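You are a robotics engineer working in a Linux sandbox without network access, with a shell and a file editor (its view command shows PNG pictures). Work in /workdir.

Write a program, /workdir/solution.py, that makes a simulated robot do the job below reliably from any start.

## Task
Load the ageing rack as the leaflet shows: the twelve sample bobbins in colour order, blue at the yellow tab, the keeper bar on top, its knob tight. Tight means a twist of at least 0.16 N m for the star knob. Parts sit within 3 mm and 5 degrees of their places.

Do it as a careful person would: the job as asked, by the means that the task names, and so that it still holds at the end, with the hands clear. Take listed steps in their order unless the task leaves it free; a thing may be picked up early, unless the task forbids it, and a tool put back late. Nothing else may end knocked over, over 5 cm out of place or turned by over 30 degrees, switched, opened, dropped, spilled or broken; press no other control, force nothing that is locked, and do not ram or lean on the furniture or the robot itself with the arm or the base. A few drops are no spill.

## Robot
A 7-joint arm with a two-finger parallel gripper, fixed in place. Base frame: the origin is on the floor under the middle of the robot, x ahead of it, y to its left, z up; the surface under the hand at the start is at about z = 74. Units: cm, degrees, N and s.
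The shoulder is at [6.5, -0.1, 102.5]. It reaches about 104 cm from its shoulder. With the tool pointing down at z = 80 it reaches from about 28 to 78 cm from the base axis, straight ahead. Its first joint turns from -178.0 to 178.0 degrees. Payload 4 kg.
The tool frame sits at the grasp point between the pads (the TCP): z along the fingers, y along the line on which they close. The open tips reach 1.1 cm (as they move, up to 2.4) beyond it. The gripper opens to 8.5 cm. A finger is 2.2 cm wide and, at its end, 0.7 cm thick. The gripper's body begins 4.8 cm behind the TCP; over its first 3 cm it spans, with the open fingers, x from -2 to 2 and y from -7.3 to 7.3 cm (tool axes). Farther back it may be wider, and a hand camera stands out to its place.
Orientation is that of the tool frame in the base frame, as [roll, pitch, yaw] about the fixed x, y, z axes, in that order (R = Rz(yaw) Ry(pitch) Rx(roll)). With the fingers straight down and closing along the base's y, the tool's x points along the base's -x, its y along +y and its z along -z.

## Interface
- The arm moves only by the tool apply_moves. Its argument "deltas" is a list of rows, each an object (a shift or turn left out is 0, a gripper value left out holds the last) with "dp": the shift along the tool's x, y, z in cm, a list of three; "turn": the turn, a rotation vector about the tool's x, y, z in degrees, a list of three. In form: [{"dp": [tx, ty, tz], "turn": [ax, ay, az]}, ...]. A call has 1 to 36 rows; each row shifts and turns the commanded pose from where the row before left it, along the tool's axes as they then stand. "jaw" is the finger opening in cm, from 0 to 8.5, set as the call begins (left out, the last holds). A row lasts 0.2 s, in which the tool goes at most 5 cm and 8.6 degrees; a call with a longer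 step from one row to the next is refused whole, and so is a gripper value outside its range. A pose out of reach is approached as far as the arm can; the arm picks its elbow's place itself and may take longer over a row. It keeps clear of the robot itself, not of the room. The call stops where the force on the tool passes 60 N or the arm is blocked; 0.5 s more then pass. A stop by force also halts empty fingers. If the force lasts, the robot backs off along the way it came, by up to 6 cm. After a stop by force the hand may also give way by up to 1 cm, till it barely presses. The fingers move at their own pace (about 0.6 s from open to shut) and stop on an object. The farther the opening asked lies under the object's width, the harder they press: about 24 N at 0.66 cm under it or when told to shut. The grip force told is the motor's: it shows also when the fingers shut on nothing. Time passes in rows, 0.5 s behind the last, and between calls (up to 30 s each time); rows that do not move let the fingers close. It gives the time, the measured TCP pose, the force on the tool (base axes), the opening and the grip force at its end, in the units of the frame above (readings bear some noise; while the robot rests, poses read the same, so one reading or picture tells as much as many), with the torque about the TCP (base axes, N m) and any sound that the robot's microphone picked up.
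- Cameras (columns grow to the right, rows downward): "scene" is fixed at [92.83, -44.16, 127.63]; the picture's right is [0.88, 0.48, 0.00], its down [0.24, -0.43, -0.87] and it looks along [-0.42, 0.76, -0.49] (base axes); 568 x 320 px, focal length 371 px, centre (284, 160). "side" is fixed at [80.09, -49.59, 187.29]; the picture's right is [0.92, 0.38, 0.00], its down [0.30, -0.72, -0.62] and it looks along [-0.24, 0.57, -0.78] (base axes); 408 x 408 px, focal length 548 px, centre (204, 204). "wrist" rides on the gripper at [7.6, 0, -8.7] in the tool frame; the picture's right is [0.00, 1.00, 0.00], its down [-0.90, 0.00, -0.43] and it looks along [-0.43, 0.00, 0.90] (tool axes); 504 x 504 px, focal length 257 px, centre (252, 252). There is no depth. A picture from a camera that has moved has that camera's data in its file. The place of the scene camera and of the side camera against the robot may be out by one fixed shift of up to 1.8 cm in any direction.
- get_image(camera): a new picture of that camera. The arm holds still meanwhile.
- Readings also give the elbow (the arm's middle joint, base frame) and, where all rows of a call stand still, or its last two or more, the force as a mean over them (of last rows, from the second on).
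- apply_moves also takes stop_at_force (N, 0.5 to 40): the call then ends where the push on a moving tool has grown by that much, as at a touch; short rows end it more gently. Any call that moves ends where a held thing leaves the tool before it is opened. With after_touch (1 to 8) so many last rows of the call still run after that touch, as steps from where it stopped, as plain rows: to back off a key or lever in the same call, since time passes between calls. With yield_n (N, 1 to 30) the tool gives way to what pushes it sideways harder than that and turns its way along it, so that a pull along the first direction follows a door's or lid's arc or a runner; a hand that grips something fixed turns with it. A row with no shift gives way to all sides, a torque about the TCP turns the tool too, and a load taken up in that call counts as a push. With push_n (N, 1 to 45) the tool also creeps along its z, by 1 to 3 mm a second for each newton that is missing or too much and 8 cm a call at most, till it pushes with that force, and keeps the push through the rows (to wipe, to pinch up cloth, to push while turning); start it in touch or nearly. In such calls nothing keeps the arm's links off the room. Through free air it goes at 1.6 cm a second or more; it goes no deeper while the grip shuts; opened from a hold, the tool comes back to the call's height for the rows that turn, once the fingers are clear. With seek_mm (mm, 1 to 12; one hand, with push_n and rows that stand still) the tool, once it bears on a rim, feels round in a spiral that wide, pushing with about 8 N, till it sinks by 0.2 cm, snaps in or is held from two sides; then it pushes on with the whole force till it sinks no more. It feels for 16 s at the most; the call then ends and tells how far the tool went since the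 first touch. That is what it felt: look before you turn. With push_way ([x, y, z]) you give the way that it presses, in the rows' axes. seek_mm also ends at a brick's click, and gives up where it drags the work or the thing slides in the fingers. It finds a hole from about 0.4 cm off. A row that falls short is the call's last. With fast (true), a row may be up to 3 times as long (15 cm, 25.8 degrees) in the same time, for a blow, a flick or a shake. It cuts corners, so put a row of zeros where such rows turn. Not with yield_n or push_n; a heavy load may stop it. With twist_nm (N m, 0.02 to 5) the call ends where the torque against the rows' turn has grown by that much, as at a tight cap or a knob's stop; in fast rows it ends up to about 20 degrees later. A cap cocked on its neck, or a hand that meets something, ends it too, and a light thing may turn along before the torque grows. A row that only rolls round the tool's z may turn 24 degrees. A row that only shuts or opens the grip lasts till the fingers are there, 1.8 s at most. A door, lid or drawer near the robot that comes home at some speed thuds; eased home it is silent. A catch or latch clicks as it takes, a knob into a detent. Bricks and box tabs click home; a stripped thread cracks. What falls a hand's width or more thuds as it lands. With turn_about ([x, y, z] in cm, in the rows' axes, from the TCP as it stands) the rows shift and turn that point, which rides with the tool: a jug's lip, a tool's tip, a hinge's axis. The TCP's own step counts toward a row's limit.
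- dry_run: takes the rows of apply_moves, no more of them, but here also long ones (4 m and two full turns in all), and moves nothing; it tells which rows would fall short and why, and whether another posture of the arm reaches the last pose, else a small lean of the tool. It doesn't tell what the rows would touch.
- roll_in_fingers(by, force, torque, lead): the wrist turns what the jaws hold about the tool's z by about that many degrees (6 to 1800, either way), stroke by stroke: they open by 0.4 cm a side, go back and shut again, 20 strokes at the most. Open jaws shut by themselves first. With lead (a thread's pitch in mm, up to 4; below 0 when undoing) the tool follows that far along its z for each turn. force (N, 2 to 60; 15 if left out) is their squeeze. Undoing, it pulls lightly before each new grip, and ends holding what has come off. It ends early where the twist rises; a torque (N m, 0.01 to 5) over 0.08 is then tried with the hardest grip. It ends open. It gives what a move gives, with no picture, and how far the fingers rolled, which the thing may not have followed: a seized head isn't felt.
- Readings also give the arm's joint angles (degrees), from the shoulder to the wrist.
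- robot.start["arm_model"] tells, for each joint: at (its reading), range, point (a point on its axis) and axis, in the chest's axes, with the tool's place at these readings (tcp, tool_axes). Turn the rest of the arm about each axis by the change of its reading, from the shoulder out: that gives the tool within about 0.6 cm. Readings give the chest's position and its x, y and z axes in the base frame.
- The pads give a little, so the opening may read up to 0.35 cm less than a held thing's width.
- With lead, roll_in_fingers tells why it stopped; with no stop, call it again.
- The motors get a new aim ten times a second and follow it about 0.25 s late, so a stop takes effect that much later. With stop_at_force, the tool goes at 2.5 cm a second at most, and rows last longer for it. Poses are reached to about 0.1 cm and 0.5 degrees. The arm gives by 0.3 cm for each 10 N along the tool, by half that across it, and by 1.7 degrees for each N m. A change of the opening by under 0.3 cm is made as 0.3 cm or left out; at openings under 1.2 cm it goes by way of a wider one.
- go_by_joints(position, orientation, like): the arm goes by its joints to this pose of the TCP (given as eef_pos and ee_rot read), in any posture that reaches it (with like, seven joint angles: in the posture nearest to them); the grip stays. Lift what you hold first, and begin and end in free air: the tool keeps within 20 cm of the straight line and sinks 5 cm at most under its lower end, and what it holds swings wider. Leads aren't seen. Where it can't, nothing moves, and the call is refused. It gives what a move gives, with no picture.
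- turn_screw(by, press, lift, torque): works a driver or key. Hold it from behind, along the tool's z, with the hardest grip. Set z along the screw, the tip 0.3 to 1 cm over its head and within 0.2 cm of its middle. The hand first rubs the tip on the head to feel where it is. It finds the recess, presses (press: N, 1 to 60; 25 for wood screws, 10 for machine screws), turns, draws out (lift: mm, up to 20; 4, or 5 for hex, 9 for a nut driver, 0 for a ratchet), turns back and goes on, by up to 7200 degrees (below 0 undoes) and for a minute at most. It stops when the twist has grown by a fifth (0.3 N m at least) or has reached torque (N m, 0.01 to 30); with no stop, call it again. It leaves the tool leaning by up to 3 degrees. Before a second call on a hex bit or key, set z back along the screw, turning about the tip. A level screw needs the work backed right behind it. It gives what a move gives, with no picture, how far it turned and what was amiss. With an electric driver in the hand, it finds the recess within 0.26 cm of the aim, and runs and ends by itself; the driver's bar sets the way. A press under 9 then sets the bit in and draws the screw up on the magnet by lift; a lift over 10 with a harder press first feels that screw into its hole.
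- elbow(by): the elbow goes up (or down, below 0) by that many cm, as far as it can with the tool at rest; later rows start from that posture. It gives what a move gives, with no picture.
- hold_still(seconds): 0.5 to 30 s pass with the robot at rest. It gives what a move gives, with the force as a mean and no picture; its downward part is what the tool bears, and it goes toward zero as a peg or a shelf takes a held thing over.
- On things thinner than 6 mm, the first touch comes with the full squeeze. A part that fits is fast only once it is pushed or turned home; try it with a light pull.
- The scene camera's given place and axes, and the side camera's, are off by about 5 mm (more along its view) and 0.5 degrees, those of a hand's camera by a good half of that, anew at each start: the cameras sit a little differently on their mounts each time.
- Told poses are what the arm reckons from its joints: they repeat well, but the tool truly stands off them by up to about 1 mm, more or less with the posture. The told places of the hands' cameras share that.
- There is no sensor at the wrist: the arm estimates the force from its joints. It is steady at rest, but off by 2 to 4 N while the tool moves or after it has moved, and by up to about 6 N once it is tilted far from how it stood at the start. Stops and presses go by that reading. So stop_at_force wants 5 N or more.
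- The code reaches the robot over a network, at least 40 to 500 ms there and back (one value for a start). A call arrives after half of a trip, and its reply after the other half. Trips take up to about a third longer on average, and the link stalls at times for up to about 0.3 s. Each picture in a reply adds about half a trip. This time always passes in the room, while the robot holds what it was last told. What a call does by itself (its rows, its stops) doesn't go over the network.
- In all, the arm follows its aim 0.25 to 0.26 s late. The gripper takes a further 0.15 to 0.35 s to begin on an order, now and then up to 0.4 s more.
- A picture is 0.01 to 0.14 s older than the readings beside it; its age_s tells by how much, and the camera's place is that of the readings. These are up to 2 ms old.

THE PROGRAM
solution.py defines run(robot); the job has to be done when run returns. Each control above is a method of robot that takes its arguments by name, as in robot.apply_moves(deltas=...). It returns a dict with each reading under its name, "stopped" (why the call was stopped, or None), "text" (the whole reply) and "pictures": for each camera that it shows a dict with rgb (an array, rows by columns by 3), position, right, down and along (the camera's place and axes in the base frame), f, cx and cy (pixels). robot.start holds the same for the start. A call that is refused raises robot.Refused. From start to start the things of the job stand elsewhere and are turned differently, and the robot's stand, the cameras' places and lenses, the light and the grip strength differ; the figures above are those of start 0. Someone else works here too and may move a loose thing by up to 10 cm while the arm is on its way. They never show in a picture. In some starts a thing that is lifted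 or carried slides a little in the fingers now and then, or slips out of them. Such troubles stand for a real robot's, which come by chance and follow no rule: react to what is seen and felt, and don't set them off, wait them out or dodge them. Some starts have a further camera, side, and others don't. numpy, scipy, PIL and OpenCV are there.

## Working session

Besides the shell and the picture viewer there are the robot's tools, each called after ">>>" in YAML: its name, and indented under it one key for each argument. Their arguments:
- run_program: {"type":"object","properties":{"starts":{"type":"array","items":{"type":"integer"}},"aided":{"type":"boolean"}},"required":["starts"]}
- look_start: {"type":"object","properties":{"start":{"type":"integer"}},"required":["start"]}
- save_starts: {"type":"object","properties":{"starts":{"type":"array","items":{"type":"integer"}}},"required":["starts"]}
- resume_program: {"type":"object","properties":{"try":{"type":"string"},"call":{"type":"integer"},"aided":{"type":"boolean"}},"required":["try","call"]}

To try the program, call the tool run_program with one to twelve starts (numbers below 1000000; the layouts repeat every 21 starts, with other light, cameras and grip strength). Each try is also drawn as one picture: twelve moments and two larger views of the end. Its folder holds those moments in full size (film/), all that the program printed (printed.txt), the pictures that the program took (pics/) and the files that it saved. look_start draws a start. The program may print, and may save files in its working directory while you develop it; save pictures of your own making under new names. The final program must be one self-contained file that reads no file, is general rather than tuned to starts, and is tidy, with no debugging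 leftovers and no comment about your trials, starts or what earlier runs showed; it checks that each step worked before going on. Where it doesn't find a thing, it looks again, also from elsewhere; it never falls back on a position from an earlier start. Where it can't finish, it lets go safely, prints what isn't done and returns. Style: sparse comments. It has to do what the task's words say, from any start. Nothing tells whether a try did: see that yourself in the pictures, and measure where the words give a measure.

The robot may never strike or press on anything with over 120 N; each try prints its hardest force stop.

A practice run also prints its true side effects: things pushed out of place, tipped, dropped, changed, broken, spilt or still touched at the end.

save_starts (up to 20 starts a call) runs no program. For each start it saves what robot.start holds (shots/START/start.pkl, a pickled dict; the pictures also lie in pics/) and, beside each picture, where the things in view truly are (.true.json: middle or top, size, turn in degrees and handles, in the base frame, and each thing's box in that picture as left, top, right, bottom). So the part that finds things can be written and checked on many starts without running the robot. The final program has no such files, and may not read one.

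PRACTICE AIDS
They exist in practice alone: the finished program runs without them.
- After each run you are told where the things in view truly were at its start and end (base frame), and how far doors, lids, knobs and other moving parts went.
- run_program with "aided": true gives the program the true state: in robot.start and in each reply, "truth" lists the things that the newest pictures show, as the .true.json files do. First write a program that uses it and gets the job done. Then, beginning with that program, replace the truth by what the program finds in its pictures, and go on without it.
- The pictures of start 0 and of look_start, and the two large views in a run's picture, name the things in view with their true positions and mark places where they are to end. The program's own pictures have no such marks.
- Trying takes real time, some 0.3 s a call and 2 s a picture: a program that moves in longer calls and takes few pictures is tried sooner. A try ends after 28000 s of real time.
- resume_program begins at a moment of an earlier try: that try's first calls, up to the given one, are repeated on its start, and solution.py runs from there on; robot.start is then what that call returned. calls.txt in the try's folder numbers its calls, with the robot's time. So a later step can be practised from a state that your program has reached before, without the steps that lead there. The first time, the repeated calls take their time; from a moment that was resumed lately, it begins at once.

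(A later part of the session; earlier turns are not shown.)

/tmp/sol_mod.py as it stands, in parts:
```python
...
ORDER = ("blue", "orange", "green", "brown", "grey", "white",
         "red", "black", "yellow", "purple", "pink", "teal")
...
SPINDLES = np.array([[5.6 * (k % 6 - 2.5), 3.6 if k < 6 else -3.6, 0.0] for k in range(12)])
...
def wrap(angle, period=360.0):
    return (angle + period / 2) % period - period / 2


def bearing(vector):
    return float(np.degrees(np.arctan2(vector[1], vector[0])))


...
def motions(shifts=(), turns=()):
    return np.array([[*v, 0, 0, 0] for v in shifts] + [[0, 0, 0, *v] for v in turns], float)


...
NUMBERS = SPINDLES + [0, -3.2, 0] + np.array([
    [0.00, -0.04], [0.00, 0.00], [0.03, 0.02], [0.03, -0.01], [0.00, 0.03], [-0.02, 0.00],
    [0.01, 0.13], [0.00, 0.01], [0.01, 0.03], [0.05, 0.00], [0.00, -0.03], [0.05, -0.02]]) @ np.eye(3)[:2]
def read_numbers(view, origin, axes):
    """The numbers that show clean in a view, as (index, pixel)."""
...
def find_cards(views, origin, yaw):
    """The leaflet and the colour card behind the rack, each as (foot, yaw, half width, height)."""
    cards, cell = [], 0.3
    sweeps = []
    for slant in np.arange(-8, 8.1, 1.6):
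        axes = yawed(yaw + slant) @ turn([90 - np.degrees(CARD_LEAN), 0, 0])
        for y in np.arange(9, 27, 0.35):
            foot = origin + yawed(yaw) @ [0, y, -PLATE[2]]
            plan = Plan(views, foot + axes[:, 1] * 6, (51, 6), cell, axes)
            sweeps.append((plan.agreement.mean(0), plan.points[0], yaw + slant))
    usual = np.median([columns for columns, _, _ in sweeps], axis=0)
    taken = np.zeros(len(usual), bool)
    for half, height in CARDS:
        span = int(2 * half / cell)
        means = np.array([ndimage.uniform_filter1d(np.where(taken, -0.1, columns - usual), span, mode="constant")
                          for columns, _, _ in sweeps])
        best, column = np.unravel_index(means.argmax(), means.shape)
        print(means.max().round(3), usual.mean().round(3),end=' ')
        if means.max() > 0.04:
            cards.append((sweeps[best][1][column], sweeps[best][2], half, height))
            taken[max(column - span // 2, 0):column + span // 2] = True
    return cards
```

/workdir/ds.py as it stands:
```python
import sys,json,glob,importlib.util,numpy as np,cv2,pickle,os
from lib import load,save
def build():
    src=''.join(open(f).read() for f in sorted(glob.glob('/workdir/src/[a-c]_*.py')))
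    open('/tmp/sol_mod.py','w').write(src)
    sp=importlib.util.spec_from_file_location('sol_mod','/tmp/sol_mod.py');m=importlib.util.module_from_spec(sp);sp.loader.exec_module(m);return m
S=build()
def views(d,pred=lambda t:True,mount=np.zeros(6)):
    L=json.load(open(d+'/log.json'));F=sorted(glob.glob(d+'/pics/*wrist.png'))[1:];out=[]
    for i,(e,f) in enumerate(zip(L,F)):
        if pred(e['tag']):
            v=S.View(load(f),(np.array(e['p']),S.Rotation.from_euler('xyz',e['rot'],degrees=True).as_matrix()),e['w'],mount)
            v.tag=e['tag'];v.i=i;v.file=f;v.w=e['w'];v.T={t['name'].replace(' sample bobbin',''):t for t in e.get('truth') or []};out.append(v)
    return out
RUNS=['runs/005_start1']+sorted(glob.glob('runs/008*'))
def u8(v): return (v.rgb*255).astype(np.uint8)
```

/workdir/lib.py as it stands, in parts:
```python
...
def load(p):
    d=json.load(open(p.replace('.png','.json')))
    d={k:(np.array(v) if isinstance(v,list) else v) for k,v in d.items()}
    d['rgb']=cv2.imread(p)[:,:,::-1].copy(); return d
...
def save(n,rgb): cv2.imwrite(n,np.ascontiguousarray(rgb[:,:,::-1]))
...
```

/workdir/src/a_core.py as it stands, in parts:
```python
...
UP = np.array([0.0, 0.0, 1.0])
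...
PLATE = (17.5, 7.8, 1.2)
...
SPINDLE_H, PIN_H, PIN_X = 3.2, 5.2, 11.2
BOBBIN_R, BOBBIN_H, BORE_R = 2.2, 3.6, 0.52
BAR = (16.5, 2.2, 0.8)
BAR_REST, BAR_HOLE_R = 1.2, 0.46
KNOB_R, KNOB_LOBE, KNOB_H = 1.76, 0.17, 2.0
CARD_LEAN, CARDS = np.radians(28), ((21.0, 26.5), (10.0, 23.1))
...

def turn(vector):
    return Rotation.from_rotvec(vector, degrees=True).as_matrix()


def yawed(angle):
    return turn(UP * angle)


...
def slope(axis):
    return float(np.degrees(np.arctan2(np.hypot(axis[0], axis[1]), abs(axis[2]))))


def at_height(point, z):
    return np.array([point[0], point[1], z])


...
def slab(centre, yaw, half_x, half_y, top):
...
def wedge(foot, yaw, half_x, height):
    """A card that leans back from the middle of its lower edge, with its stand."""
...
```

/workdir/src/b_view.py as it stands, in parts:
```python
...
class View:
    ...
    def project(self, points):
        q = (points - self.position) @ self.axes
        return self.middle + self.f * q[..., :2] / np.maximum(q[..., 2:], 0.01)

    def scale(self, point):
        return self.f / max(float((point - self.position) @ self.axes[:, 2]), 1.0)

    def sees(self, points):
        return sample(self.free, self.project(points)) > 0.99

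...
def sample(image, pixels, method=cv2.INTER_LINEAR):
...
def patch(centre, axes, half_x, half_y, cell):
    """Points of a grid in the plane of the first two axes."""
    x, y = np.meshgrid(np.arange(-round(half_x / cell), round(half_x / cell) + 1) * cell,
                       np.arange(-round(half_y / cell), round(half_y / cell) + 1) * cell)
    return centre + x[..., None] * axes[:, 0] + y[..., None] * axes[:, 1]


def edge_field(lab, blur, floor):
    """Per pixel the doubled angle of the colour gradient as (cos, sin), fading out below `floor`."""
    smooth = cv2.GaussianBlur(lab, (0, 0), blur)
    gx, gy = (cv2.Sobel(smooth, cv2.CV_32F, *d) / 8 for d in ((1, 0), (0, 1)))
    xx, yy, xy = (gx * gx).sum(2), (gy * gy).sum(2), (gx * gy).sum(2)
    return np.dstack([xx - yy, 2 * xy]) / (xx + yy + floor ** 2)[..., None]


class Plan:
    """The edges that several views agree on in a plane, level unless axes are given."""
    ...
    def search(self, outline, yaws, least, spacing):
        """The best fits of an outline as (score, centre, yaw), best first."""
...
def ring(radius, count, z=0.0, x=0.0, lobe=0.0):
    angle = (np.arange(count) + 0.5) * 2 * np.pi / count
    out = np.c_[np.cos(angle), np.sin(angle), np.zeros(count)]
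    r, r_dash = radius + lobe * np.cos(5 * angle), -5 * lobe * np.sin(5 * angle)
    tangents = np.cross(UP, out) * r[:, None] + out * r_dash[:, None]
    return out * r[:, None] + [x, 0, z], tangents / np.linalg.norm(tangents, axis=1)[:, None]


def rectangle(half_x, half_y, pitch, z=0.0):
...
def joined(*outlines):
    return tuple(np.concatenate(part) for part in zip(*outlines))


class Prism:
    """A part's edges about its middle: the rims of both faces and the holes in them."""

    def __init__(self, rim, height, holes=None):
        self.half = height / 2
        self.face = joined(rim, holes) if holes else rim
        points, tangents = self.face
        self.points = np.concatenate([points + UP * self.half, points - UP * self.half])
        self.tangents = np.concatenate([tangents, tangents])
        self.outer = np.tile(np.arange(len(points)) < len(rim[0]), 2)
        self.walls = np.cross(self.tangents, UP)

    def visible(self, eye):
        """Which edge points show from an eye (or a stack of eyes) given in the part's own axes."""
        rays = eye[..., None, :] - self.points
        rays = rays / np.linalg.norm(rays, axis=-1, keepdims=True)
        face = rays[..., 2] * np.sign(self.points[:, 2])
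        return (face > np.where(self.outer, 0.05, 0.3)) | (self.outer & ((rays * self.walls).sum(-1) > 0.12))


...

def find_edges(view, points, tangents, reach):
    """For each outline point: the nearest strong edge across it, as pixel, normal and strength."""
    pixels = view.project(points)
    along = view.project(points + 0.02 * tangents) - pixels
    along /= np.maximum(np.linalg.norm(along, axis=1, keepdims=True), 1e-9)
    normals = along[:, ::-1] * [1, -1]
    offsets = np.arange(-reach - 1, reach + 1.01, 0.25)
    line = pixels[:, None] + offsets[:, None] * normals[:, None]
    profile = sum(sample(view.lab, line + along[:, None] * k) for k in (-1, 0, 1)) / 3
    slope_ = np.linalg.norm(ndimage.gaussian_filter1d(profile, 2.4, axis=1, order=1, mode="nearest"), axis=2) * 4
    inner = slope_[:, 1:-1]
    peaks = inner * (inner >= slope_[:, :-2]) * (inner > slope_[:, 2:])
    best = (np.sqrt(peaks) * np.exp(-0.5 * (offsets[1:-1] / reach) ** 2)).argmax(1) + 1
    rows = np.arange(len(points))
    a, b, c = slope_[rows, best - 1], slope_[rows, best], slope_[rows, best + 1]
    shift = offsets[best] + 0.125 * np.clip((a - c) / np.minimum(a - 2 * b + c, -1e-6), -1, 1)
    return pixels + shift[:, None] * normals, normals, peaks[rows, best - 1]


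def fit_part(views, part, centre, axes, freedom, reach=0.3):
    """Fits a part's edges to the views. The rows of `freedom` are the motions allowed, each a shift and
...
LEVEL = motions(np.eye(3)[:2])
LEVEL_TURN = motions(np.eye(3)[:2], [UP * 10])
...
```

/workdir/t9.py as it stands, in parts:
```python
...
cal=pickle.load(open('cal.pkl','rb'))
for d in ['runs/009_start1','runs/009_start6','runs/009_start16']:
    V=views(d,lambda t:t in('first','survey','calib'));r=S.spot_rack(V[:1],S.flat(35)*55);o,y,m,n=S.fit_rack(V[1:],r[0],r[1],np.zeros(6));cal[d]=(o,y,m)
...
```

View /workdir/v/a.png

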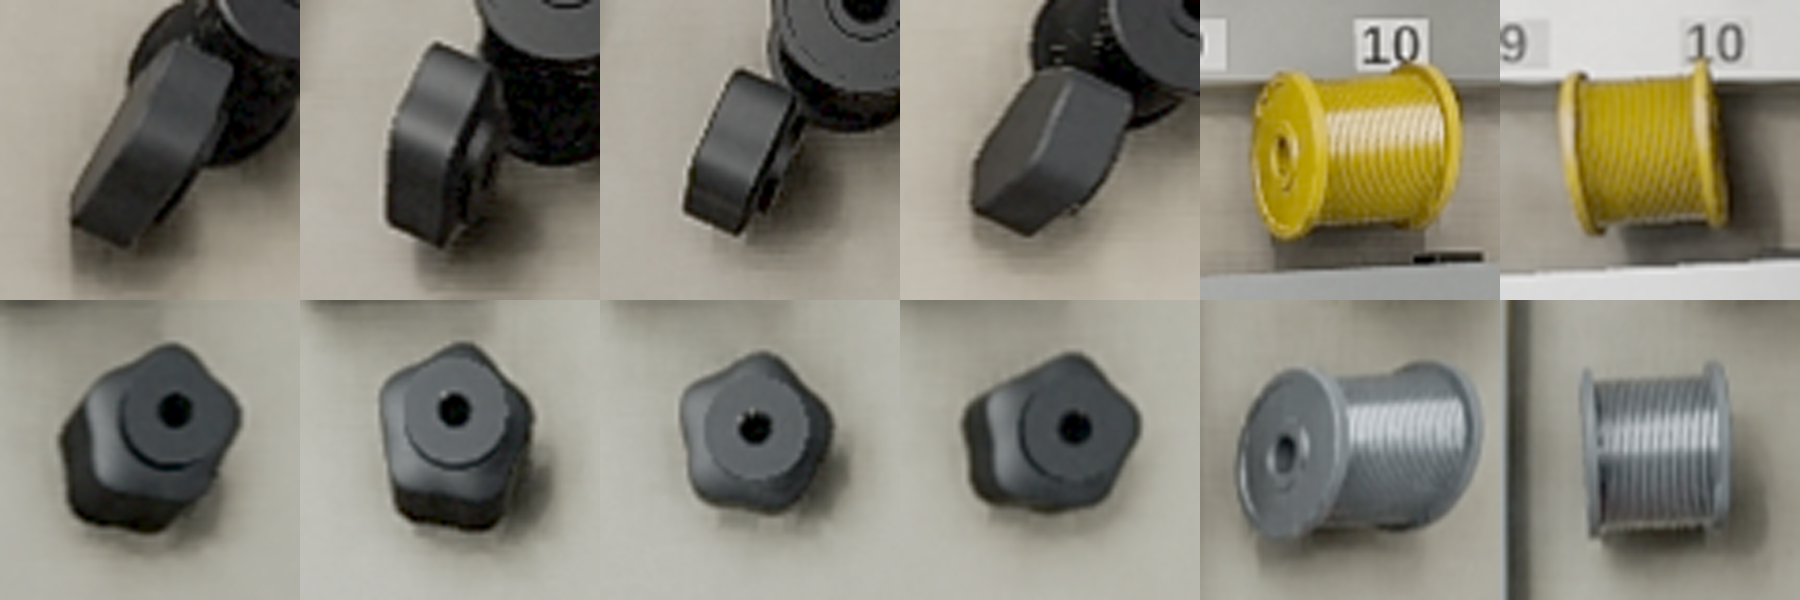

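```bash
cd /workdir && python - <<'E'
s=open('src/b_view.py').read()
old=s[s.index('class Prism:'):s.index('def find_edges')]
new='''class Shape:
    """A part's edges about its middle. Each is (outline, face, outer): the face is +1 above and -1 below,
    and an outer edge also shows from the side."""

    def __init__(self, radius, half, edges):
        self.radius, self.half = radius, half
        self.points, self.tangents = joined(*[outline for outline, _, _ in edges])
        self.face = np.concatenate([np.full(len(outline[0]), face) for outline, face, _ in edges])
        self.outer = np.concatenate([np.full(len(outline[0]), outer) for outline, _, outer in edges])
        self.top = self.points[self.face > 0], self.tangents[self.face > 0]

    def visible(self, eye):
        rays = unit(eye - self.points)
        from_side = (rays * np.cross(self.tangents, UP)).sum(1) > 0.12
        return (rays[:, 2] * self.face > np.where(self.outer, 0.05, 0.3)) | (self.outer & from_side)


BOBBIN = Shape(BOBBIN_R, BOBBIN_H / 2, [
    (ring(radius, count, face * BOBBIN_H / 2), face, outer)
    for face in (1, -1) for radius, count, outer in ((BOBBIN_R, 56, True), (BORE_R, 28, False))])
KNOB = Shape(KNOB_R, KNOB_H / 2, [
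    (ring(KNOB_R, 60, KNOB_H / 2, lobe=KNOB_LOBE), 1, True), (ring(KNOB_R, 60, -0.35, lobe=KNOB_LOBE), -1, True),
    (ring(1.15, 30, -KNOB_H / 2), -1, False), (ring(0.36, 20, -KNOB_H / 2), -1, False)])
KEEPER = Shape(BAR[1], BAR[2] / 2, [
    edge for face in (1, -1) for edge in [(rectangle(BAR[0], BAR[1], 0.6, face * BAR[2] / 2), face, True)]
    + [(ring(BAR_HOLE_R, 20, face * BAR[2] / 2, x), face, False) for x in (-PIN_X, 0, PIN_X)]])


'''
s=s.replace(old,new)
open('src/b_view.py','w').write(s)
s=open('src/a_core.py').read()
s=s.replace('''def turn(vector):''','''def unit(vectors):
    return vectors / np.maximum(np.linalg.norm(vectors, axis=-1, keepdims=True), 1e-9)


def turn(vector):''')
open('src/a_core.py','w').write(s)
E
cat > src/c_parts.py <<'E'


# ---------------------------------------------------------------- colours

# Linear RGB on a scale where the table has TABLE_TINT.
TABLE_TINT = np.array([1.0, 0.88, 0.70])
TINTS = {name: np.array(tint) for name, tint in {
    "blue": (0.0, 0.23, 0.95), "orange": (1.35, 0.29, 0.0), "green": (0.0, 0.57, 0.06), "brown": (0.31, 0.10, 0.01),
    "grey": (0.31, 0.35, 0.39), "white": (1.5, 1.5, 1.5), "red": (1.13, 0.04, 0.0), "black": (0.02, 0.02, 0.02),
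    "yellow": (1.65, 1.03, 0.0), "purple": (0.24, 0.12, 0.72), "pink": (1.3, 0.45, 0.68), "teal": (0.07, 0.83, 0.81),
    "knob": (0.03, 0.03, 0.03)}.items()}


def balanced(view, table):
    """The picture in linear RGB, balanced on points of the table."""
    linear = view.rgb ** 2.2
    shown = table[view.sees(table)]
    level = np.median(sample(linear, view.project(shown)) if len(shown) > 20 else linear[view.free > 0], axis=0)
    return (linear * TABLE_TINT / level).astype(np.float32)


def mismatch(colours, tint, shade=0.65):
    """How far colours lie from a tint that may be shaded or washed out by gloss, in standard deviations."""
    own = tint - tint.mean()
    if np.ptp(tint) > 0.2:
        gain = colours @ own / (own @ own)
    else:
        gain = colours.mean(-1) / tint.mean()
    rest = colours - np.clip(gain, shade, 1.5)[..., None] * tint
    gloss = np.clip(rest.mean(-1), 0, np.clip(2 * gain - 0.5, 0.04, 1.0))
    error = np.linalg.norm(rest - gloss[..., None], axis=-1) / (0.012 + 0.06 * colours.max(-1))
    return np.hypot(error, gloss / (0.15 + 0.7 * np.ptp(tint)))


def likeness(colours, name):
    """Per pixel, how likely it shows the named part rather than the table."""
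    own = np.exp(-0.25 * mismatch(colours, TINTS[name], 0.12) ** 2)
    shade = np.clip(colours.mean(-1) / TABLE_TINT.mean(), 0.12, 1.4)[..., None]
    table = np.linalg.norm(colours - shade * TABLE_TINT, axis=-1) / (0.004 + 0.04 * colours.max(-1))
    return (own * (1 - np.exp(-0.25 * table ** 2))).astype(np.float32)


def top_colour(views, centre):
    """The colour of an upright bobbin's top in the view with the least gloss, or None."""
    points = centre + joined(ring(1.2, 24, BOBBIN.half), ring(1.5, 24, BOBBIN.half))[0]
    colours = [np.median(sample(view.tints, view.project(points[shown])), axis=0)
               for view in views for shown in [view.sees(points)] if shown.mean() > 0.6]
    return min(colours, key=min, default=None)


# ---------------------------------------------------------------- parts

def find_standing(views, centre, half):
    """The middles of the bobbins that stand upright with their middle at the height of `centre`."""
    found = []
    for _, top, _ in Plan(views, centre + UP * BOBBIN.half, half).search(BOBBIN.top, [0], 0.42, 3.4)[:20]:
        middle, _, support = fit_part(views, BOBBIN, top - UP * BOBBIN.half, np.eye(3), LEVEL)
        if support > 0.55:
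            found.append(middle)
    return found


def drum_score(views, maps, shape, centres, axes):
    """How well cylinders at many poses agree with the edges and with the part's colour."""
    angle = (np.arange(24) + 0.5) * np.pi / 12
    cos, sin, front = np.cos(angle)[:, None], np.sin(angle)[:, None], np.cos(angle) > 0
    total, count, middle = 0.0, 0.0, centres[:, None]
    for view, (like, field) in zip(views, maps):
        ray = unit(view.position - centres)
        facing = (axes * ray).sum(1)
        near = (axes * np.where(facing < 0, -1, 1)[:, None])[:, None]
        side = unit(np.cross(near, ray[:, None] + 1e-6))
        out = cos * np.cross(side, near) + sin * side
        along = np.cross(near, out)
        rim, end = out * shape.radius, near * shape.half
        points = middle + np.concatenate([rim + end, rim[:, front] - end, (out * BORE_R + end)[:, ::2]], 1)
        tangents = np.concatenate([along, along[:, front], along[:, ::2]], 1)
        pixels = view.project(points)
        dx, dy = np.moveaxis(unit(view.project(points + 0.05 * tangents) - pixels), -1, 0)
        found = sample(field, pixels)
        edges = (dy * dy - dx * dx) * found[..., 0] - 2 * dx * dy * found[..., 1]
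        bore = np.clip(abs(facing) * 2 - 0.4, 0, 1) * (shape is BOBBIN)
        edges = (edges[:, :36].sum(1) + bore * edges[:, 36:].sum(1)) / (36 + 12 * bore)
        flanks = [side * way * 0.88 * shape.radius + end * t for way in (-1, 1) for t in (-0.5, 0, 0.5)]
        outline = np.concatenate([rim[:, ~front] + end, rim[:, front] - end, *flanks], 1)
        core, inner, outer = (sample(like, view.project(middle + outline * k)).mean(1) for k in (0.45, 0.87, 1.17))
        weight = np.clip(sample(view.free, pixels).mean(1) * 2 - 1, 0, 1)
        total, count = total + weight * (edges + inner - outer + 0.4 * core), count + weight
    return total / np.maximum(count + 0.2, 2.0)


def find_fallen(views, shape, name, centre, half, solids):
    """The best pose of a bobbin or the knob that lies anyhow, as (score, middle, axis)."""
    cell, rng = 0.6, np.random.default_rng(0)
    likes = [likeness(view.tints, name) * view.free for view in views]
    grid = patch(centre, np.eye(3), half, half, cell)[..., None, :] + UP * np.arange(1.0, 10, cell)[:, None]
    total, count = 0.0, 0.0
    for view, like in zip(views, likes):
        pixels = view.project(grid)
        total = total + np.sqrt(sample(cv2.GaussianBlur(like, (0, 0), 0.9 * view.scale(centre)), pixels))
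        count = count + sample(view.free, pixels)
    share = total / np.maximum(count + 0.3, 2.3)
    seeds = grid[share > 0.3]
    share = share[share > 0.3]
    if len(seeds):
        free = np.min([solid(seeds) for solid in solids], axis=0) > 0.5 * shape.half
        seeds, share = seeds[free], share[free]
    if not len(seeds):
        return 0.0, centre, UP
    picks = rng.choice(len(seeds), 12000, p=share ** 4 / (share ** 4).sum())
    centres, axes = seeds[picks], unit(rng.normal(size=(len(picks), 3)) + UP * rng.choice([0, 0, 9], (len(picks), 1)))
    for blur, keep, spread in ((2.5, 400, 0.4), (2.0, 150, 0.3), (1.5, 50, 0.2), (0.9, 15, 0.1), (0.6, 5, 0.05)):
        maps = [(cv2.GaussianBlur(like, (0, 0), blur), cv2.GaussianBlur(edge_field(view.lab, 0.8, 2.0), (0, 0), blur))
                for view, like in zip(views, likes)]
        scores = drum_score(views, maps, shape, centres, axes)
        best = np.argsort(-scores)[:keep]
        centres, axes, scores = centres[best], axes[best], scores[best]
        for _ in range(30):
            new = (centres + rng.normal(size=centres.shape) * spread * rng.random((keep, 1)),
                   unit(axes + rng.normal(size=axes.shape) * spread * 0.7 * rng.random((keep, 1))))
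            new_scores = drum_score(views, maps, shape, *new)
            better = new_scores > scores
            centres[better], axes[better], scores[better] = new[0][better], new[1][better], new_scores[better]
    best = scores.argmax()
    return float(scores[best]), centres[best], axes[best] * (1 if axes[best, 2] > 0 else -1)


def find_cards(views, origin, yaw):
    """The leaflet and the colour card behind the rack, each as (foot, yaw, half width, height)."""
    cards, sweeps, cell = [], [], 0.3
    for slant in np.arange(-7.5, 7.6, 2.5):
        axes = yawed(yaw + slant) @ turn([90 - np.degrees(CARD_LEAN), 0, 0])
        for y in np.arange(8, 26, 0.4):
            foot = origin + yawed(yaw) @ [0, y, -PLATE[2]]
            plan = Plan(views, foot + axes[:, 1] * 6, (45, 6), cell, axes)
            sweeps.append((plan.agreement.mean(0), plan.points[0], yaw + slant))
    usual = np.median([columns for columns, _, _ in sweeps], axis=0)
    taken = np.zeros(len(usual), bool)
    for half, height in CARDS:
        span = int(2 * half / cell)
        means = np.array([ndimage.uniform_filter1d(np.where(taken, -0.1, columns - usual), span, mode="constant")
                          for columns, _, _ in sweeps])
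        best, column = np.unravel_index(means.argmax(), means.shape)
        if means.max() > 0.08:
            cards.append((sweeps[best][1][column], sweeps[best][2], half + 1.0, height))
            taken[max(column - span // 2, 0):column + span // 2] = True
    return cards
E
cat >> ds.py <<'E'
cal=pickle.load(open('cal.pkl','rb'))
def cviews(d,pred):
    o,y,m=cal[d];V=views(d,pred,m)
    g=S.patch(S.at_height(o,74),S.yawed(y),46,14,1.0).reshape(-1,3);l=(g-o)@S.yawed(y);g=g[(abs(l[:,0])>20)|(abs(abs(l[:,1])-10)<2)]
    for v in V: v.tints=S.balanced(v,g)
    return V
def draw(v,shape,c,R,r=45,size=160,col=(255,0,0)):
    x,y=v.project(np.array(c));k=size/(2*r)
    im=cv2.resize((255*(cv2.getRectSubPix(u8(v),(2*r,2*r),(x,y))/255.)**.7).astype(np.uint8),(size,size),interpolation=cv2.INTER_CUBIC)
    for p in v.project(c+shape.points[shape.visible((v.position-c)@R)]@R.T): cv2.circle(im,tuple(np.int32((p-[x,y]+r)*k)),0,col,-1)
    return im
def frame(a): return S.Rotation.align_vectors([a],[S.UP])[0].as_matrix()
E
cat > t10.py <<'E'
from ds import *
import time
ims=[]
for d in ['runs/009_start1','runs/009_start6','runs/009_start16']:
    o,y,m=cal[d];Q=S.yawed(y);V=cviews(d,lambda t:t.startswith('lost'))
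    cards=S.find_cards(views(d,lambda t:t=='survey',m),o,y)
    sol=[S.slab(o,y,17.5,7.8,75.2),lambda p:p[:,2]-74]+[S.wedge(*c) for c in cards]
    for k in range(0,len(V),4):
        W=V[k:k+4];n=W[0].tag.split()[-1]
        if n=='bar': continue
        sh=S.KNOB if n=='knob' else S.BOBBIN;t=time.time()
        sc,c,a=S.find_fallen(W,sh,n,S.at_height(np.mean([v.position for v in W],0),74),24,sol)
        T=[t_ for v in W for nn,t_ in v.T.items() if nn.endswith(n)]
        print(d[-2:],n,round(sc,2),c.round(1),round(S.slope(a)),T and ((c-T[-1]['centre']).round(1),T[-1]['tilt']),round(time.time()-t,1))
        W=sorted(W,key=lambda v:-v.sees(c+sh.points).mean())
        im=np.hstack([draw(v,sh,c,frame(a)) for v in W[:2]]);cv2.putText(im,'%s %s %.2f'%(d[-2:],n,sc),(2,12),0,.45,(0,0,255),1);ims.append(im)
ims+=[ims[0]*0]*(-len(ims)%6)
save('v/a.png',np.vstack([np.hstack(ims[k:k+6]) for k in range(0,len(ims),6)]))
E
python t10.py
```

```text
t1 orange 1.87 [46.4 42.  80.4] 1 (array([-0.1,  0.1, -0.2]), 0) 3.7
t1 brown 1.3 [37.4 54.4 75.7] 1 [] 3.4
t1 grey 1.34 [62.7 20.5 77.3] 85 [] 3.4
t1 white 1.23 [28.7 31.3 75.3] 87 [] 2.6
t1 red 1.77 [39.5 48.  75.7] 2 [] 3.5
t1 black 1.76 [85.9  6.1 75.6] 1 [] 3.4
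t1 yellow 1.91 [49.7 28.4 78.3] 44 [] 3.8
t1 purple 1.45 [53.9 25.5 77.1] 89 [] 3.9
t1 pink 1.71 [68.5  7.3 75.6] 0 [] 3.5
t1 teal 1.53 [49.7 16.2 76.2] 88 [] 3.6
t1 knob 1.53 [56.8 12.2 74.9] 6 [] 3.3
t6 orange 1.22 [53.  59.  76.7] 87 (array([-0. , -0.1,  0.5]), 90) 3.5
t6 brown 1.21 [41.9 45.8 77.6] 85 (array([-0.1,  0. ,  0.2]), 90) 3.4
t6 grey 1.59 [63.8 26.4 76.8] 1 (array([ 0. , -0. , -0.2]), 0) 2.9
t6 white 1.23 [28.2 38.  75.3] 83 (array([-15.5, -23.2,  -0.9]), 90) 2.5
t6 red 1.74 [37.7 57.9 75.7] 1 (array([-0.1,  0.1, -0.1]), 0) 3.1
t6 black 1.59 [63.3 13.7 75.7] 0 (array([ 0. ,  0.1, -0.1]), 0) 3.2
t6 yellow 1.58 [45.9 29.1 76.4] 86 (array([-0.1,  0. ,  0.2]), 90) 3.7
t6 purple 1.3 [50.4 34.5 77.7] 89 (array([-0. , -0. ,  0.3]), 90) 3.6
t6 pink 1.09 [52.8 11.9 76.4] 87 (array([-0.1,  0. ,  0.2]), 90) 3.1
t6 teal 1.23 [52.9 29.7 77.5] 87 (array([-0. ,  0.1,  0.2]), 90) 3.6
t6 knob 1.29 [64.5 13.6 77.5] 41 (array([4. , 0.2, 1.6]), 90) 3.0
16 orange 1.82 [44.4 35.5 80.3] 6 (array([-0. , -0. , -0.1]), 5) 3.4
16 brown 0.93 [54.  50.2 80. ] 58 (array([5.6, 1.2, 3.8]), 90) 3.5
16 grey 1.56 [62.4  9.4 76.1] 89 (array([ 0. , -0.1, -0.1]), 90) 3.2
16 white 1.49 [19.9 36.7 75.5] 9 (array([-0. ,  0.4, -0.3]), 0) 3.1
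16 red 1.84 [32.7 45.1 75.8] 0 (array([ 0. , -0.1,  0. ]), 0) 2.9
16 black 1.23 [62.4  9.4 76.1] 89 (array([-10.7,  24.7,  -0.1]), 90) 2.6
16 yellow 1.91 [51.8 21.1 76.8] 0 (array([ 0. , -0.1, -0.2]), 0) 3.2
16 purple 1.7 [37.5 30.3 77. ] 1 (array([-0.1,  0. , -0. ]), 0) 2.9
16 pink 1.56 [71.8 -3.3 75.6] 0 (array([-0. ,  0. , -0.2]), 0) 3.3
16 teal 1.46 [47.2  8.2 78.1] 89 (array([-0., -0., -0.]), 92) 3.5
16 knob 1.59 [59.8  3.  74.6] 14 [] 3.2
```

View /workdir/v/a.png

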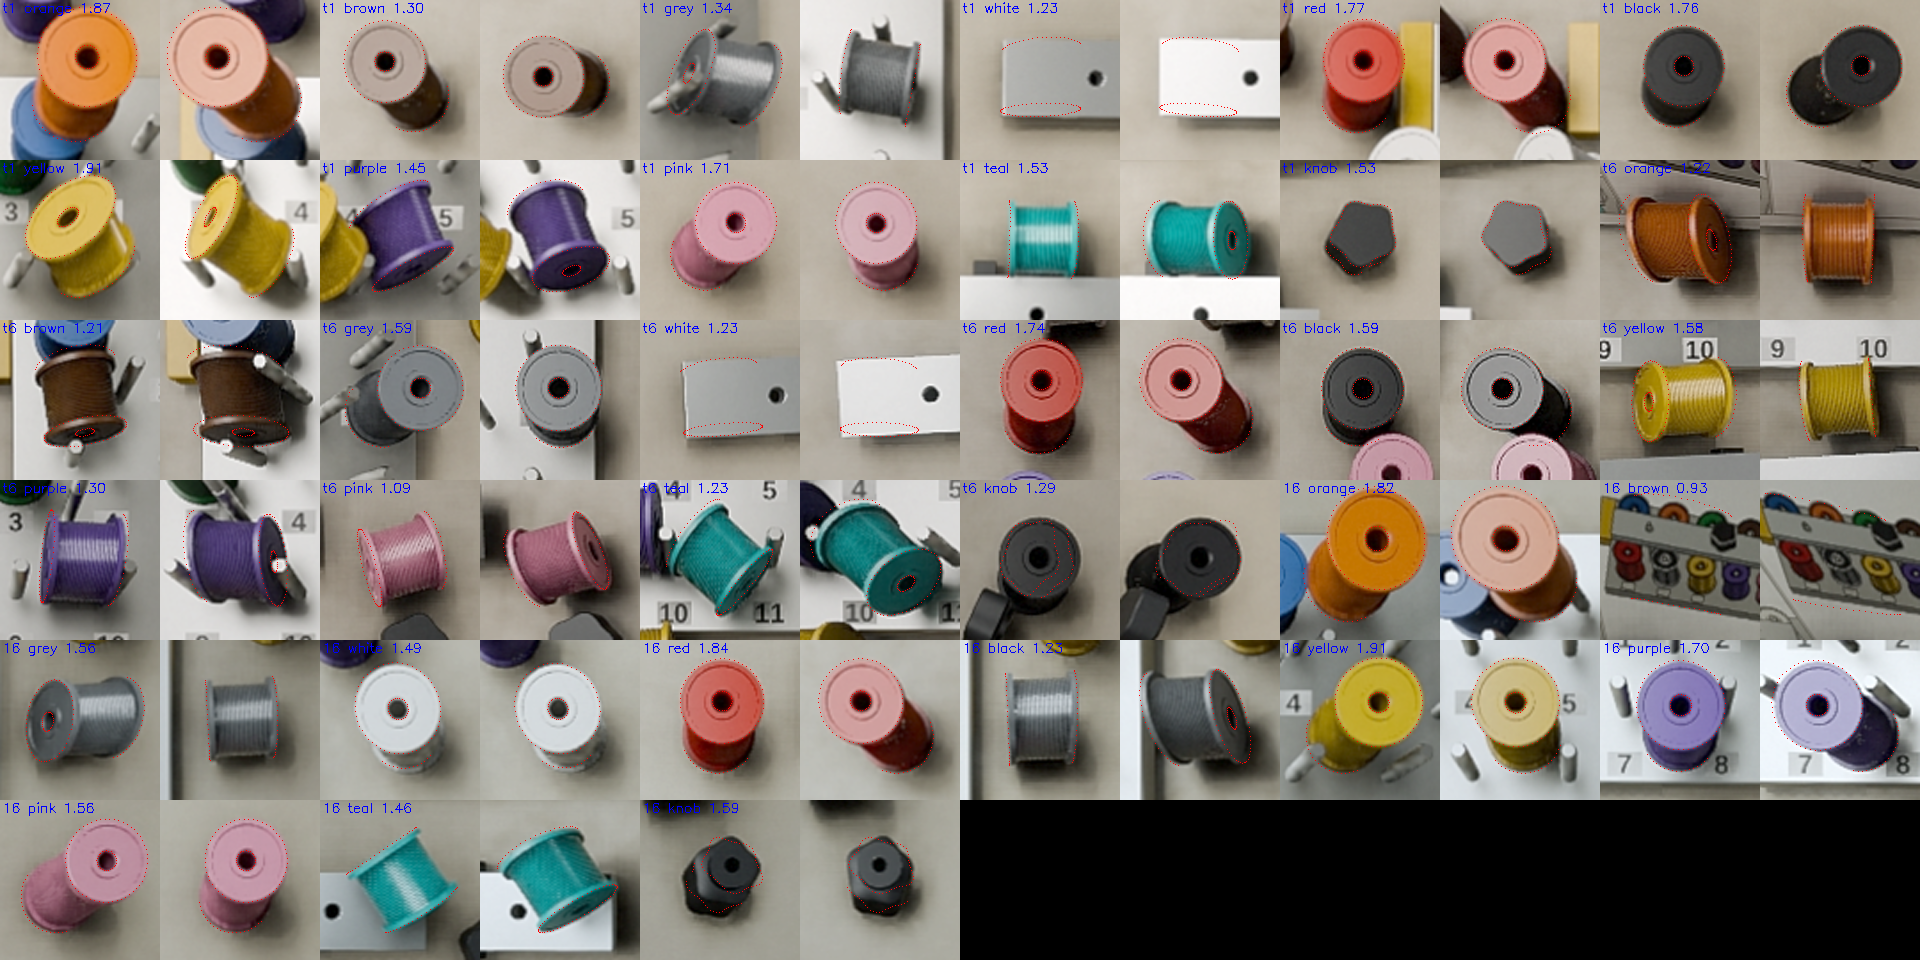

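```bash
cd /workdir && cat > t11.py <<'E'
from ds import *
ims=[]
for d in RUNS:
    o,y,m=cal[d];Q=S.yawed(y);V=cviews(d,lambda t:t.split()[0] in('held','placed','hover','grasp') and t.split()[-1] in S.ORDER)
    A=[];B=[];C=[];Hh=[]
    for v in V:
        n=v.tag.split()[1]
        if n not in v.T: continue
        c=np.array(v.T[n]['centre']);k=S.ORDER.index(n)
        if v.tag.startswith('held') and c[2]>79:
            X,Y=Q[:,0],Q[:,1];ty=v.tool[1][:,1]
            c1,_,s1=S.fit_part([v],S.BOBBIN,c,np.eye(3),S.motions(np.eye(3)*.5))
            c2,r2,s2=S.fit_part([v],S.BOBBIN,c,np.eye(3),S.motions(np.eye(3)*.5,[ty*10]))
            pitch=S.Rotation.from_matrix(r2).as_rotvec(degrees=True)@ty
            off=[]
            for j,p in S.read_numbers(v,o,Q):
                ray=v.axes@np.r_[(p-v.middle)/v.f,1];P=v.position+ray*(o[2]-v.position[2])/ray[2];off.append(((P-o)@Q-S.NUMBERS[j])[:2])
            A.append([*((c1-c)@Q),s1,pitch,s2,(c1-v.tool[0])@ty,len(off),*(np.median(off,0) if off else [0,0])])
            if n in('black','white','grey') and len(ims)<12: ims.append(draw(v,S.BOBBIN,c1,np.eye(3),80,300))
        if v.tag.startswith('placed'):
            sp=o+Q@S.SPINDLES[k]+S.UP*1.8
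            c1,_,s1=S.fit_part([v],S.BOBBIN,sp,np.eye(3),S.motions(np.eye(3)*.5))
            if abs(c[2]-77)<.1: B.append([*((c1-sp)@Q),s1])
        if v.tag.startswith('hover') and abs(c[2]-75.8)<.1:
            c1,_,s1=S.fit_part([v],S.BOBBIN,c,np.eye(3),S.motions(np.eye(3)*.5));Hh.append([*((c1-c)@v.tool[1][:,:2]),c1[2]-c[2],s1])
    np.set_printoptions(precision=2,suppress=True,linewidth=200)
    print(d);
    for nm,X in(('held',A),('placed',B),('hover',Hh)):
        if X: print(' ',nm,'mean',np.mean(X,0),'sd',np.std(X,0),'minsup',np.min(X,0)[3].round(2))
save('v/a.png',np.vstack([np.hstack(ims[:6]),np.hstack(ims[6:12])]))
E
python t11.py
```

```text
runs/005_start1
  held mean [ 0.   -0.04 -0.18  0.84 -1.42  0.86  0.06  2.17 -0.03 -0.03] sd [0.05 0.02 0.05 0.08 0.55 0.07 0.03 1.91 0.04 0.04] minsup 0.69
  placed mean [-0.06 -0.1  -0.21  0.92] sd [0.04 0.02 0.08 0.1 ] minsup 0.64
  hover mean [-0.12  0.01 -0.16  0.91] sd [0.07 0.04 0.11 0.15] minsup 0.45
runs/008_start0
  hover mean [-0.13 -0.11 -0.21  0.92] sd [0. 0. 0. 0.] minsup 0.92
runs/008_start13
  held mean [-0.04  0.04 -0.12  0.77 -1.18  0.79 -0.04  2.18  0.   -0.02] sd [0.02 0.05 0.06 0.08 0.69 0.07 0.02 1.75 0.02 0.03] minsup 0.68
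  placed mean [-0.   -0.09 -0.19  0.92] sd [0.04 0.04 0.06 0.08] minsup 0.71
  hover mean [-0.14 -0.07 -0.21  0.94] sd [0.07 0.03 0.06 0.08] minsup 0.71
runs/008_start16
  held mean [ 0.08 -0.06 -0.12  0.77 -0.32  0.75  0.09  1.42  0.    0.  ] sd [0.03 0.04 0.04 0.08 1.35 0.09 0.02 1.55 0.01 0.01] minsup 0.65
  placed mean [-0.01 -0.05 -0.18  0.89] sd [0.03 0.03 0.06 0.11] minsup 0.67
  hover mean [-0.09  0.06 -0.18  0.93] sd [0.05 0.04 0.04 0.09] minsup 0.67
runs/008_start19
  held mean [ 0.06  0.1  -0.11  0.86 -0.6   0.86 -0.07  0.67 -0.    0.01] sd [0.02 0.03 0.04 0.04 0.25 0.04 0.02 0.75 0.01 0.01] minsup 0.78
  placed mean [ 0.02 -0.03 -0.17  0.88] sd [0.03 0.02 0.04 0.09] minsup 0.71
  hover mean [-0.01 -0.06 -0.16  0.94] sd [0.07 0.02 0.07 0.06] minsup 0.83
runs/008_start6
  held mean [-0.01 -0.   -0.11  0.81 -0.01  0.78  0.03  0.42 -0.01 -0.  ] sd [0.03 0.03 0.04 0.09 2.07 0.09 0.03 0.76 0.01 0.01] minsup 0.66
  placed mean [-0.04 -0.06 -0.13  0.87] sd [0.04 0.03 0.04 0.1 ] minsup 0.65
  hover mean [-0.08 -0.05 -0.1   0.9 ] sd [0.05 0.03 0.08 0.08] minsup 0.68
runs/008_start8
  held mean [ 0.02 -0.03 -0.15  0.88 -1.26  0.88  0.04  2.33 -0.04 -0.06] sd [0.03 0.03 0.03 0.05 0.41 0.05 0.02 1.6  0.04 0.04] minsup 0.81
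  placed mean [-0.03 -0.1  -0.12  0.92] sd [0.03 0.04 0.06 0.1 ] minsup 0.63
  hover mean [-0.08 -0.02 -0.17  0.94] sd [0.05 0.05 0.04 0.07] minsup 0.71
```

View /workdir/v/a.png

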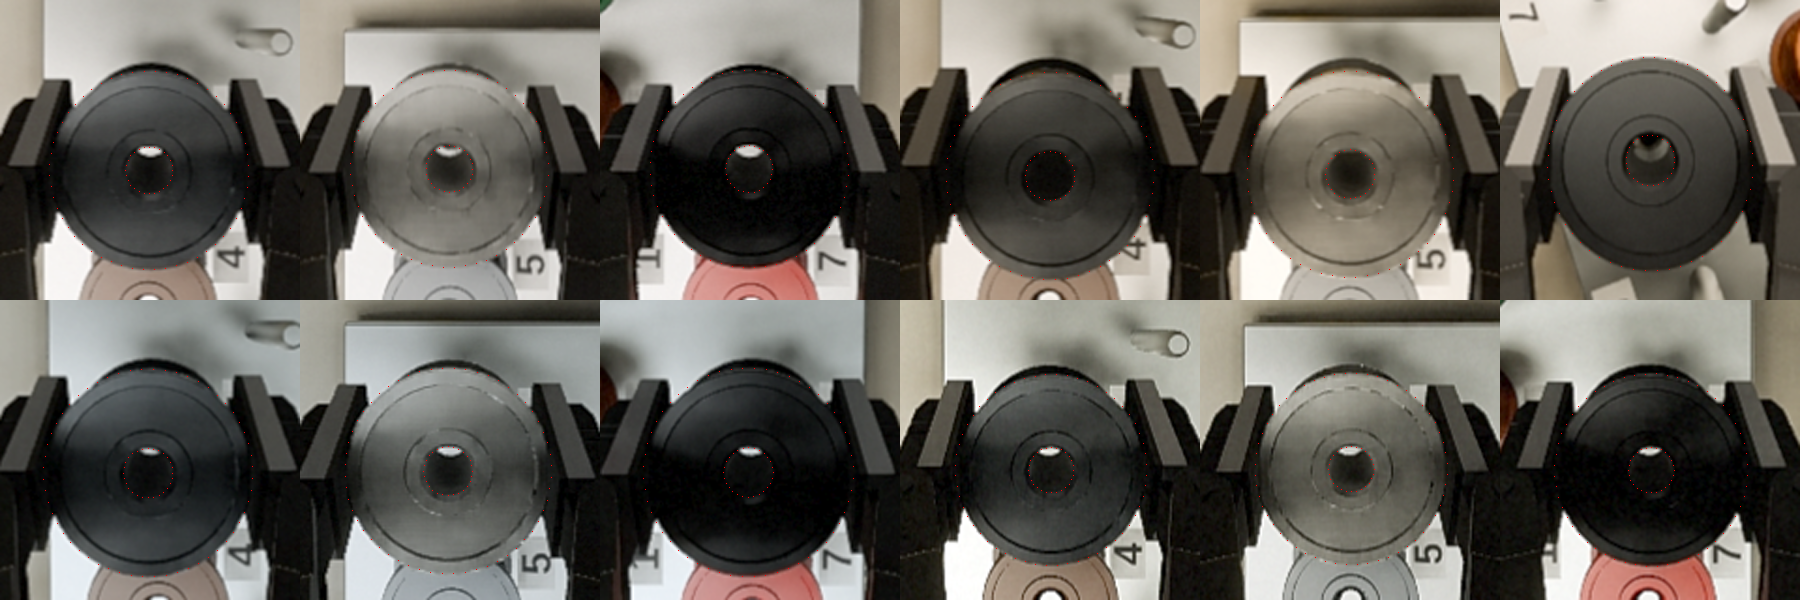

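```bash
cd /workdir && python - <<'E'
s=open('src/b_view.py').read()
s=s.replace("(ring(radius, count, face * BOBBIN_H / 2), face, outer)","(ring(radius, count, face * (BOBBIN_H / 2 - 0.1)), face, outer)")
open('src/b_view.py','w').write(s)
s=open('src/c_parts.py').read()
s=s.replace('''def drum_score(''','''def find_level(views, shape, centre, half, yaws, cell=0.16):
    """Poses (score, middle, axes) of the knob or the bar that lies level with its middle at the height of `centre`."""
    found = []
    for score, top, yaw in Plan(views, centre + UP * shape.half, half, cell).search(shape.top, yaws, 0.3, 3)[:16]:
        middle, axes, support = fit_part(views, shape, top - UP * shape.half, yawed(yaw), LEVEL_TURN)
        found.append((score * support, middle, axes))
    return sorted(found, key=lambda item: -item[0])


def drum_score(''')
open('src/c_parts.py','w').write(s)
E
cat > t12.py <<'E'
from ds import *
import time
np.set_printoptions(precision=2,suppress=True,linewidth=200)
ims=[];ks=[]
for d in RUNS:
    o,y,m=cal[d];Q=S.yawed(y);V=cviews(d,lambda t:t in('first','survey') or t.split()[-1] in ('bar','knob'))
    W=[v for v in V if v.tag in('first','survey')];T={}
    for v in W: T.update(v.T)
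    t=time.time();B=S.find_level(W,S.KEEPER,S.at_height(o,75.52),40,np.arange(0,180,1.5),.25);K=S.find_level(W,S.KNOB,S.at_height(o,74.92),50,np.arange(0,72,9))
    print(d,round(time.time()-t,1),'bar',np.array([b[0] for b in B[:3]]),B[0][1]-T['keeper bar']['centre'],'knob',np.array([b[0] for b in K[:4]]),K[0][1]-T['star knob']['centre'])
    for v in V:
        if v.tag in('first','survey'): continue
        n='keeper bar' if 'bar' in v.tag else 'star knob'
        if n not in v.T: continue
        c=np.array(v.T[n]['centre']);sh=S.KEEPER if 'bar' in v.tag else S.KNOB;yw=v.T[n]['yaw']
        if sh is S.KNOB: yw=max(np.arange(0,72,12),key=lambda a:S.fit_part([v],sh,c,S.yawed(a),S.LEVEL_TURN)[2])
        c1,r1,s1=S.fit_part([v],sh,c,S.yawed(yw),S.motions(np.eye(3)*.5,[S.UP*3,v.tool[1][:,1]*(3 if sh is S.KEEPER else 0.01)]))
        if 'near' not in v.tag and 'grasp' not in v.tag: print('    ',v.tag,(c1-c)@Q,round(S.wrap(S.bearing(r1[:,0])-v.T[n]['yaw'],72),1),round(S.slope(r1[:,2]),1),round(s1,2),((c1-o)@Q) if v.tag[:4] in('plac','down') else '')
        if v.tag=='held bar' and len(ims)<2: ims.append(draw(v,sh,c1,r1,250,640))
        if v.tag=='held knob': ks.append(draw(v,sh,c1,r1,70,320))
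save('v/a.png',np.hstack(ims+[np.vstack(ks[:2]),np.vstack(ks[2:4])]))
E
python t12.py
```

```text
runs/005_start1 4.2 bar [0.82 0.38 0.33] [ 0.01 -0.02 -0.08] knob [0.63 0.27 0.25 0.25] [-0.04  0.01 -0.08]
     hover bar [ 0.03 -0.04 -0.09] -0.5 0.4 0.96 
     held bar [ 0.02 -0.01 -0.12] -0.6 0.2 0.98 
     down bar [-0.05 -0.02 -0.12] -0.5 0.1 0.84 [-0.06 -0.09  3.98]
     placed bar [ 0.05 -0.03 -0.1 ] -0.5 0.2 0.98 [ 0.04 -0.1   4.  ]
     hover knob [0.16 0.01 0.36] -11.3 0.0 0.63 
     held knob [0.17 0.14 0.04] -35.6 0.0 0.29 
     down knob [0.01 0.25 0.16] -17.0 0.0 0.83 [-0.    0.18  6.46]
runs/008_start0 4.1 bar [0.85 0.4  0.36] [ 0.07  0.02 -0.08] knob [0.56 0.31 0.3  0.22] [-0.05  0.09 -0.08]
runs/008_start13 3.4 bar [0.78 0.32 0.3 ] [ 0.    0.06 -0.08] knob [0.6  0.23 0.19 0.17] [-0.02  0.13 -0.08]
     hover bar [-0.03  0.02 -0.05] 0.0 0.4 0.98 
     held bar [-0.07  0.11 -0.05] 0.1 0.3 0.98 
     down bar [-0.08  0.11 -0.08] 0.2 0.2 0.85 [-0.03 -0.09  3.99]
     placed bar [-0.1   0.08  0.03] 0.2 0.6 0.97 [-0.05 -0.12  4.1 ]
     hover knob [0.12 0.07 0.66] -18.3 0.0 0.78 
     held knob [-0.09  0.34  0.16] -16.9 0.0 0.88 
     down knob [-0.01  0.35  0.16] -17.5 0.0 0.86 [0.03 0.14 6.44]
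runs/008_start16 4.1 bar [0.84 0.41 0.36] [-0.02 -0.03 -0.08] knob [0.53 0.29 0.19 0.18] [-0.02  0.01 -0.08]
     hover bar [ 0.02 -0.05 -0.14] 0.0 0.2 1.0 
     held bar [ 0.05 -0.08 -0.13] -0.1 0.0 0.88 
     down bar [ 0.08 -0.1  -0.13] -0.1 0.4 0.87 [-0.03 -0.01  3.96]
     placed bar [ 0.09 -0.1  -0.  ] -0.0 0.5 0.96 [-0.02 -0.02  4.09]
     hover knob [ 0.18 -0.08  0.33] -8.7 0.0 0.67 
     held knob [0.09 0.33 0.24] -21.5 0.0 0.61 
     down knob [-0.03  0.04 -0.11] -6.6 0.0 0.29 [-0.06  0.06  6.18]
runs/008_start19 4.2 bar [0.84 0.42 0.34] [ 0.04  0.02 -0.08] knob [0.56 0.33 0.24 0.23] [-0.05  0.15 -0.08]
     hover bar [ 0.04  0.05 -0.11] -0.0 0.3 1.0 
     held bar [ 0.06  0.05 -0.14] 0.2 0.0 0.89 
     down bar [ 0.02  0.07 -0.16] -0.1 0.2 0.85 [-0.05  0.03  3.9 ]
     placed bar [ 0.1   0.09 -0.09] -0.0 0.5 0.98 [0.03 0.05 3.97]
     hover knob [0.05 0.1  0.43] -17.8 0.0 0.93 
     held knob [-0.01  0.34  0.05] -9.7 0.0 0.5 
     down knob [-0.    0.33  0.04] -9.6 0.0 0.49 [-0.08  0.15  6.29]
runs/008_start6 4.0 bar [0.88 0.38 0.35] [ 0.07  0.02 -0.08] knob [0.53 0.3  0.21 0.2 ] [ 0.09 -0.01 -0.08]
     hover bar [ 0.    0.04 -0.09] -0.4 0.0 1.0 
     held bar [ 0.01  0.06 -0.2 ] -0.4 0.3 0.87 
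     down bar [-0.01  0.04 -0.14] -0.2 0.0 0.82 [-0.06 -0.03  3.92]
     placed bar [-0.02  0.05 -0.05] -0.1 0.2 0.95 [-0.07 -0.02  4.01]
     hover knob [0.07 0.12 0.59] -22.0 0.0 0.66 
     held knob [-0.04  0.26  0.14] -8.7 0.0 0.33 
     down knob [-0.04  0.11  0.21] 34.2 0.0 0.35 [-0.09  0.04  6.46]
runs/008_start8 4.0 bar [0.81 0.37 0.36] [-0.06  0.04 -0.08] knob [0.5  0.25 0.25 0.24] [-0.1   0.18 -0.08]
     hover bar [-0.03 -0.02 -0.08] -0.1 0.2 1.0 
     held bar [-0.   -0.02 -0.06] -0.1 0.1 0.88 
     down bar [ 0.08 -0.04 -0.12] -0.1 0.5 0.93 [-0.08 -0.08  4.02]
     placed bar [ 0.01 -0.01 -0.15] -0.1 0.8 0.93 [-0.07 -0.12  3.98]
     hover knob [0.15 0.05 0.65] -16.4 0.0 0.97 
     held knob [0.02 0.28 0.2 ] -17.3 0.0 0.81 
     down knob [-0.03  0.31  0.19] -19.2 0.0 0.81 [-0.11  0.2   6.53]
```

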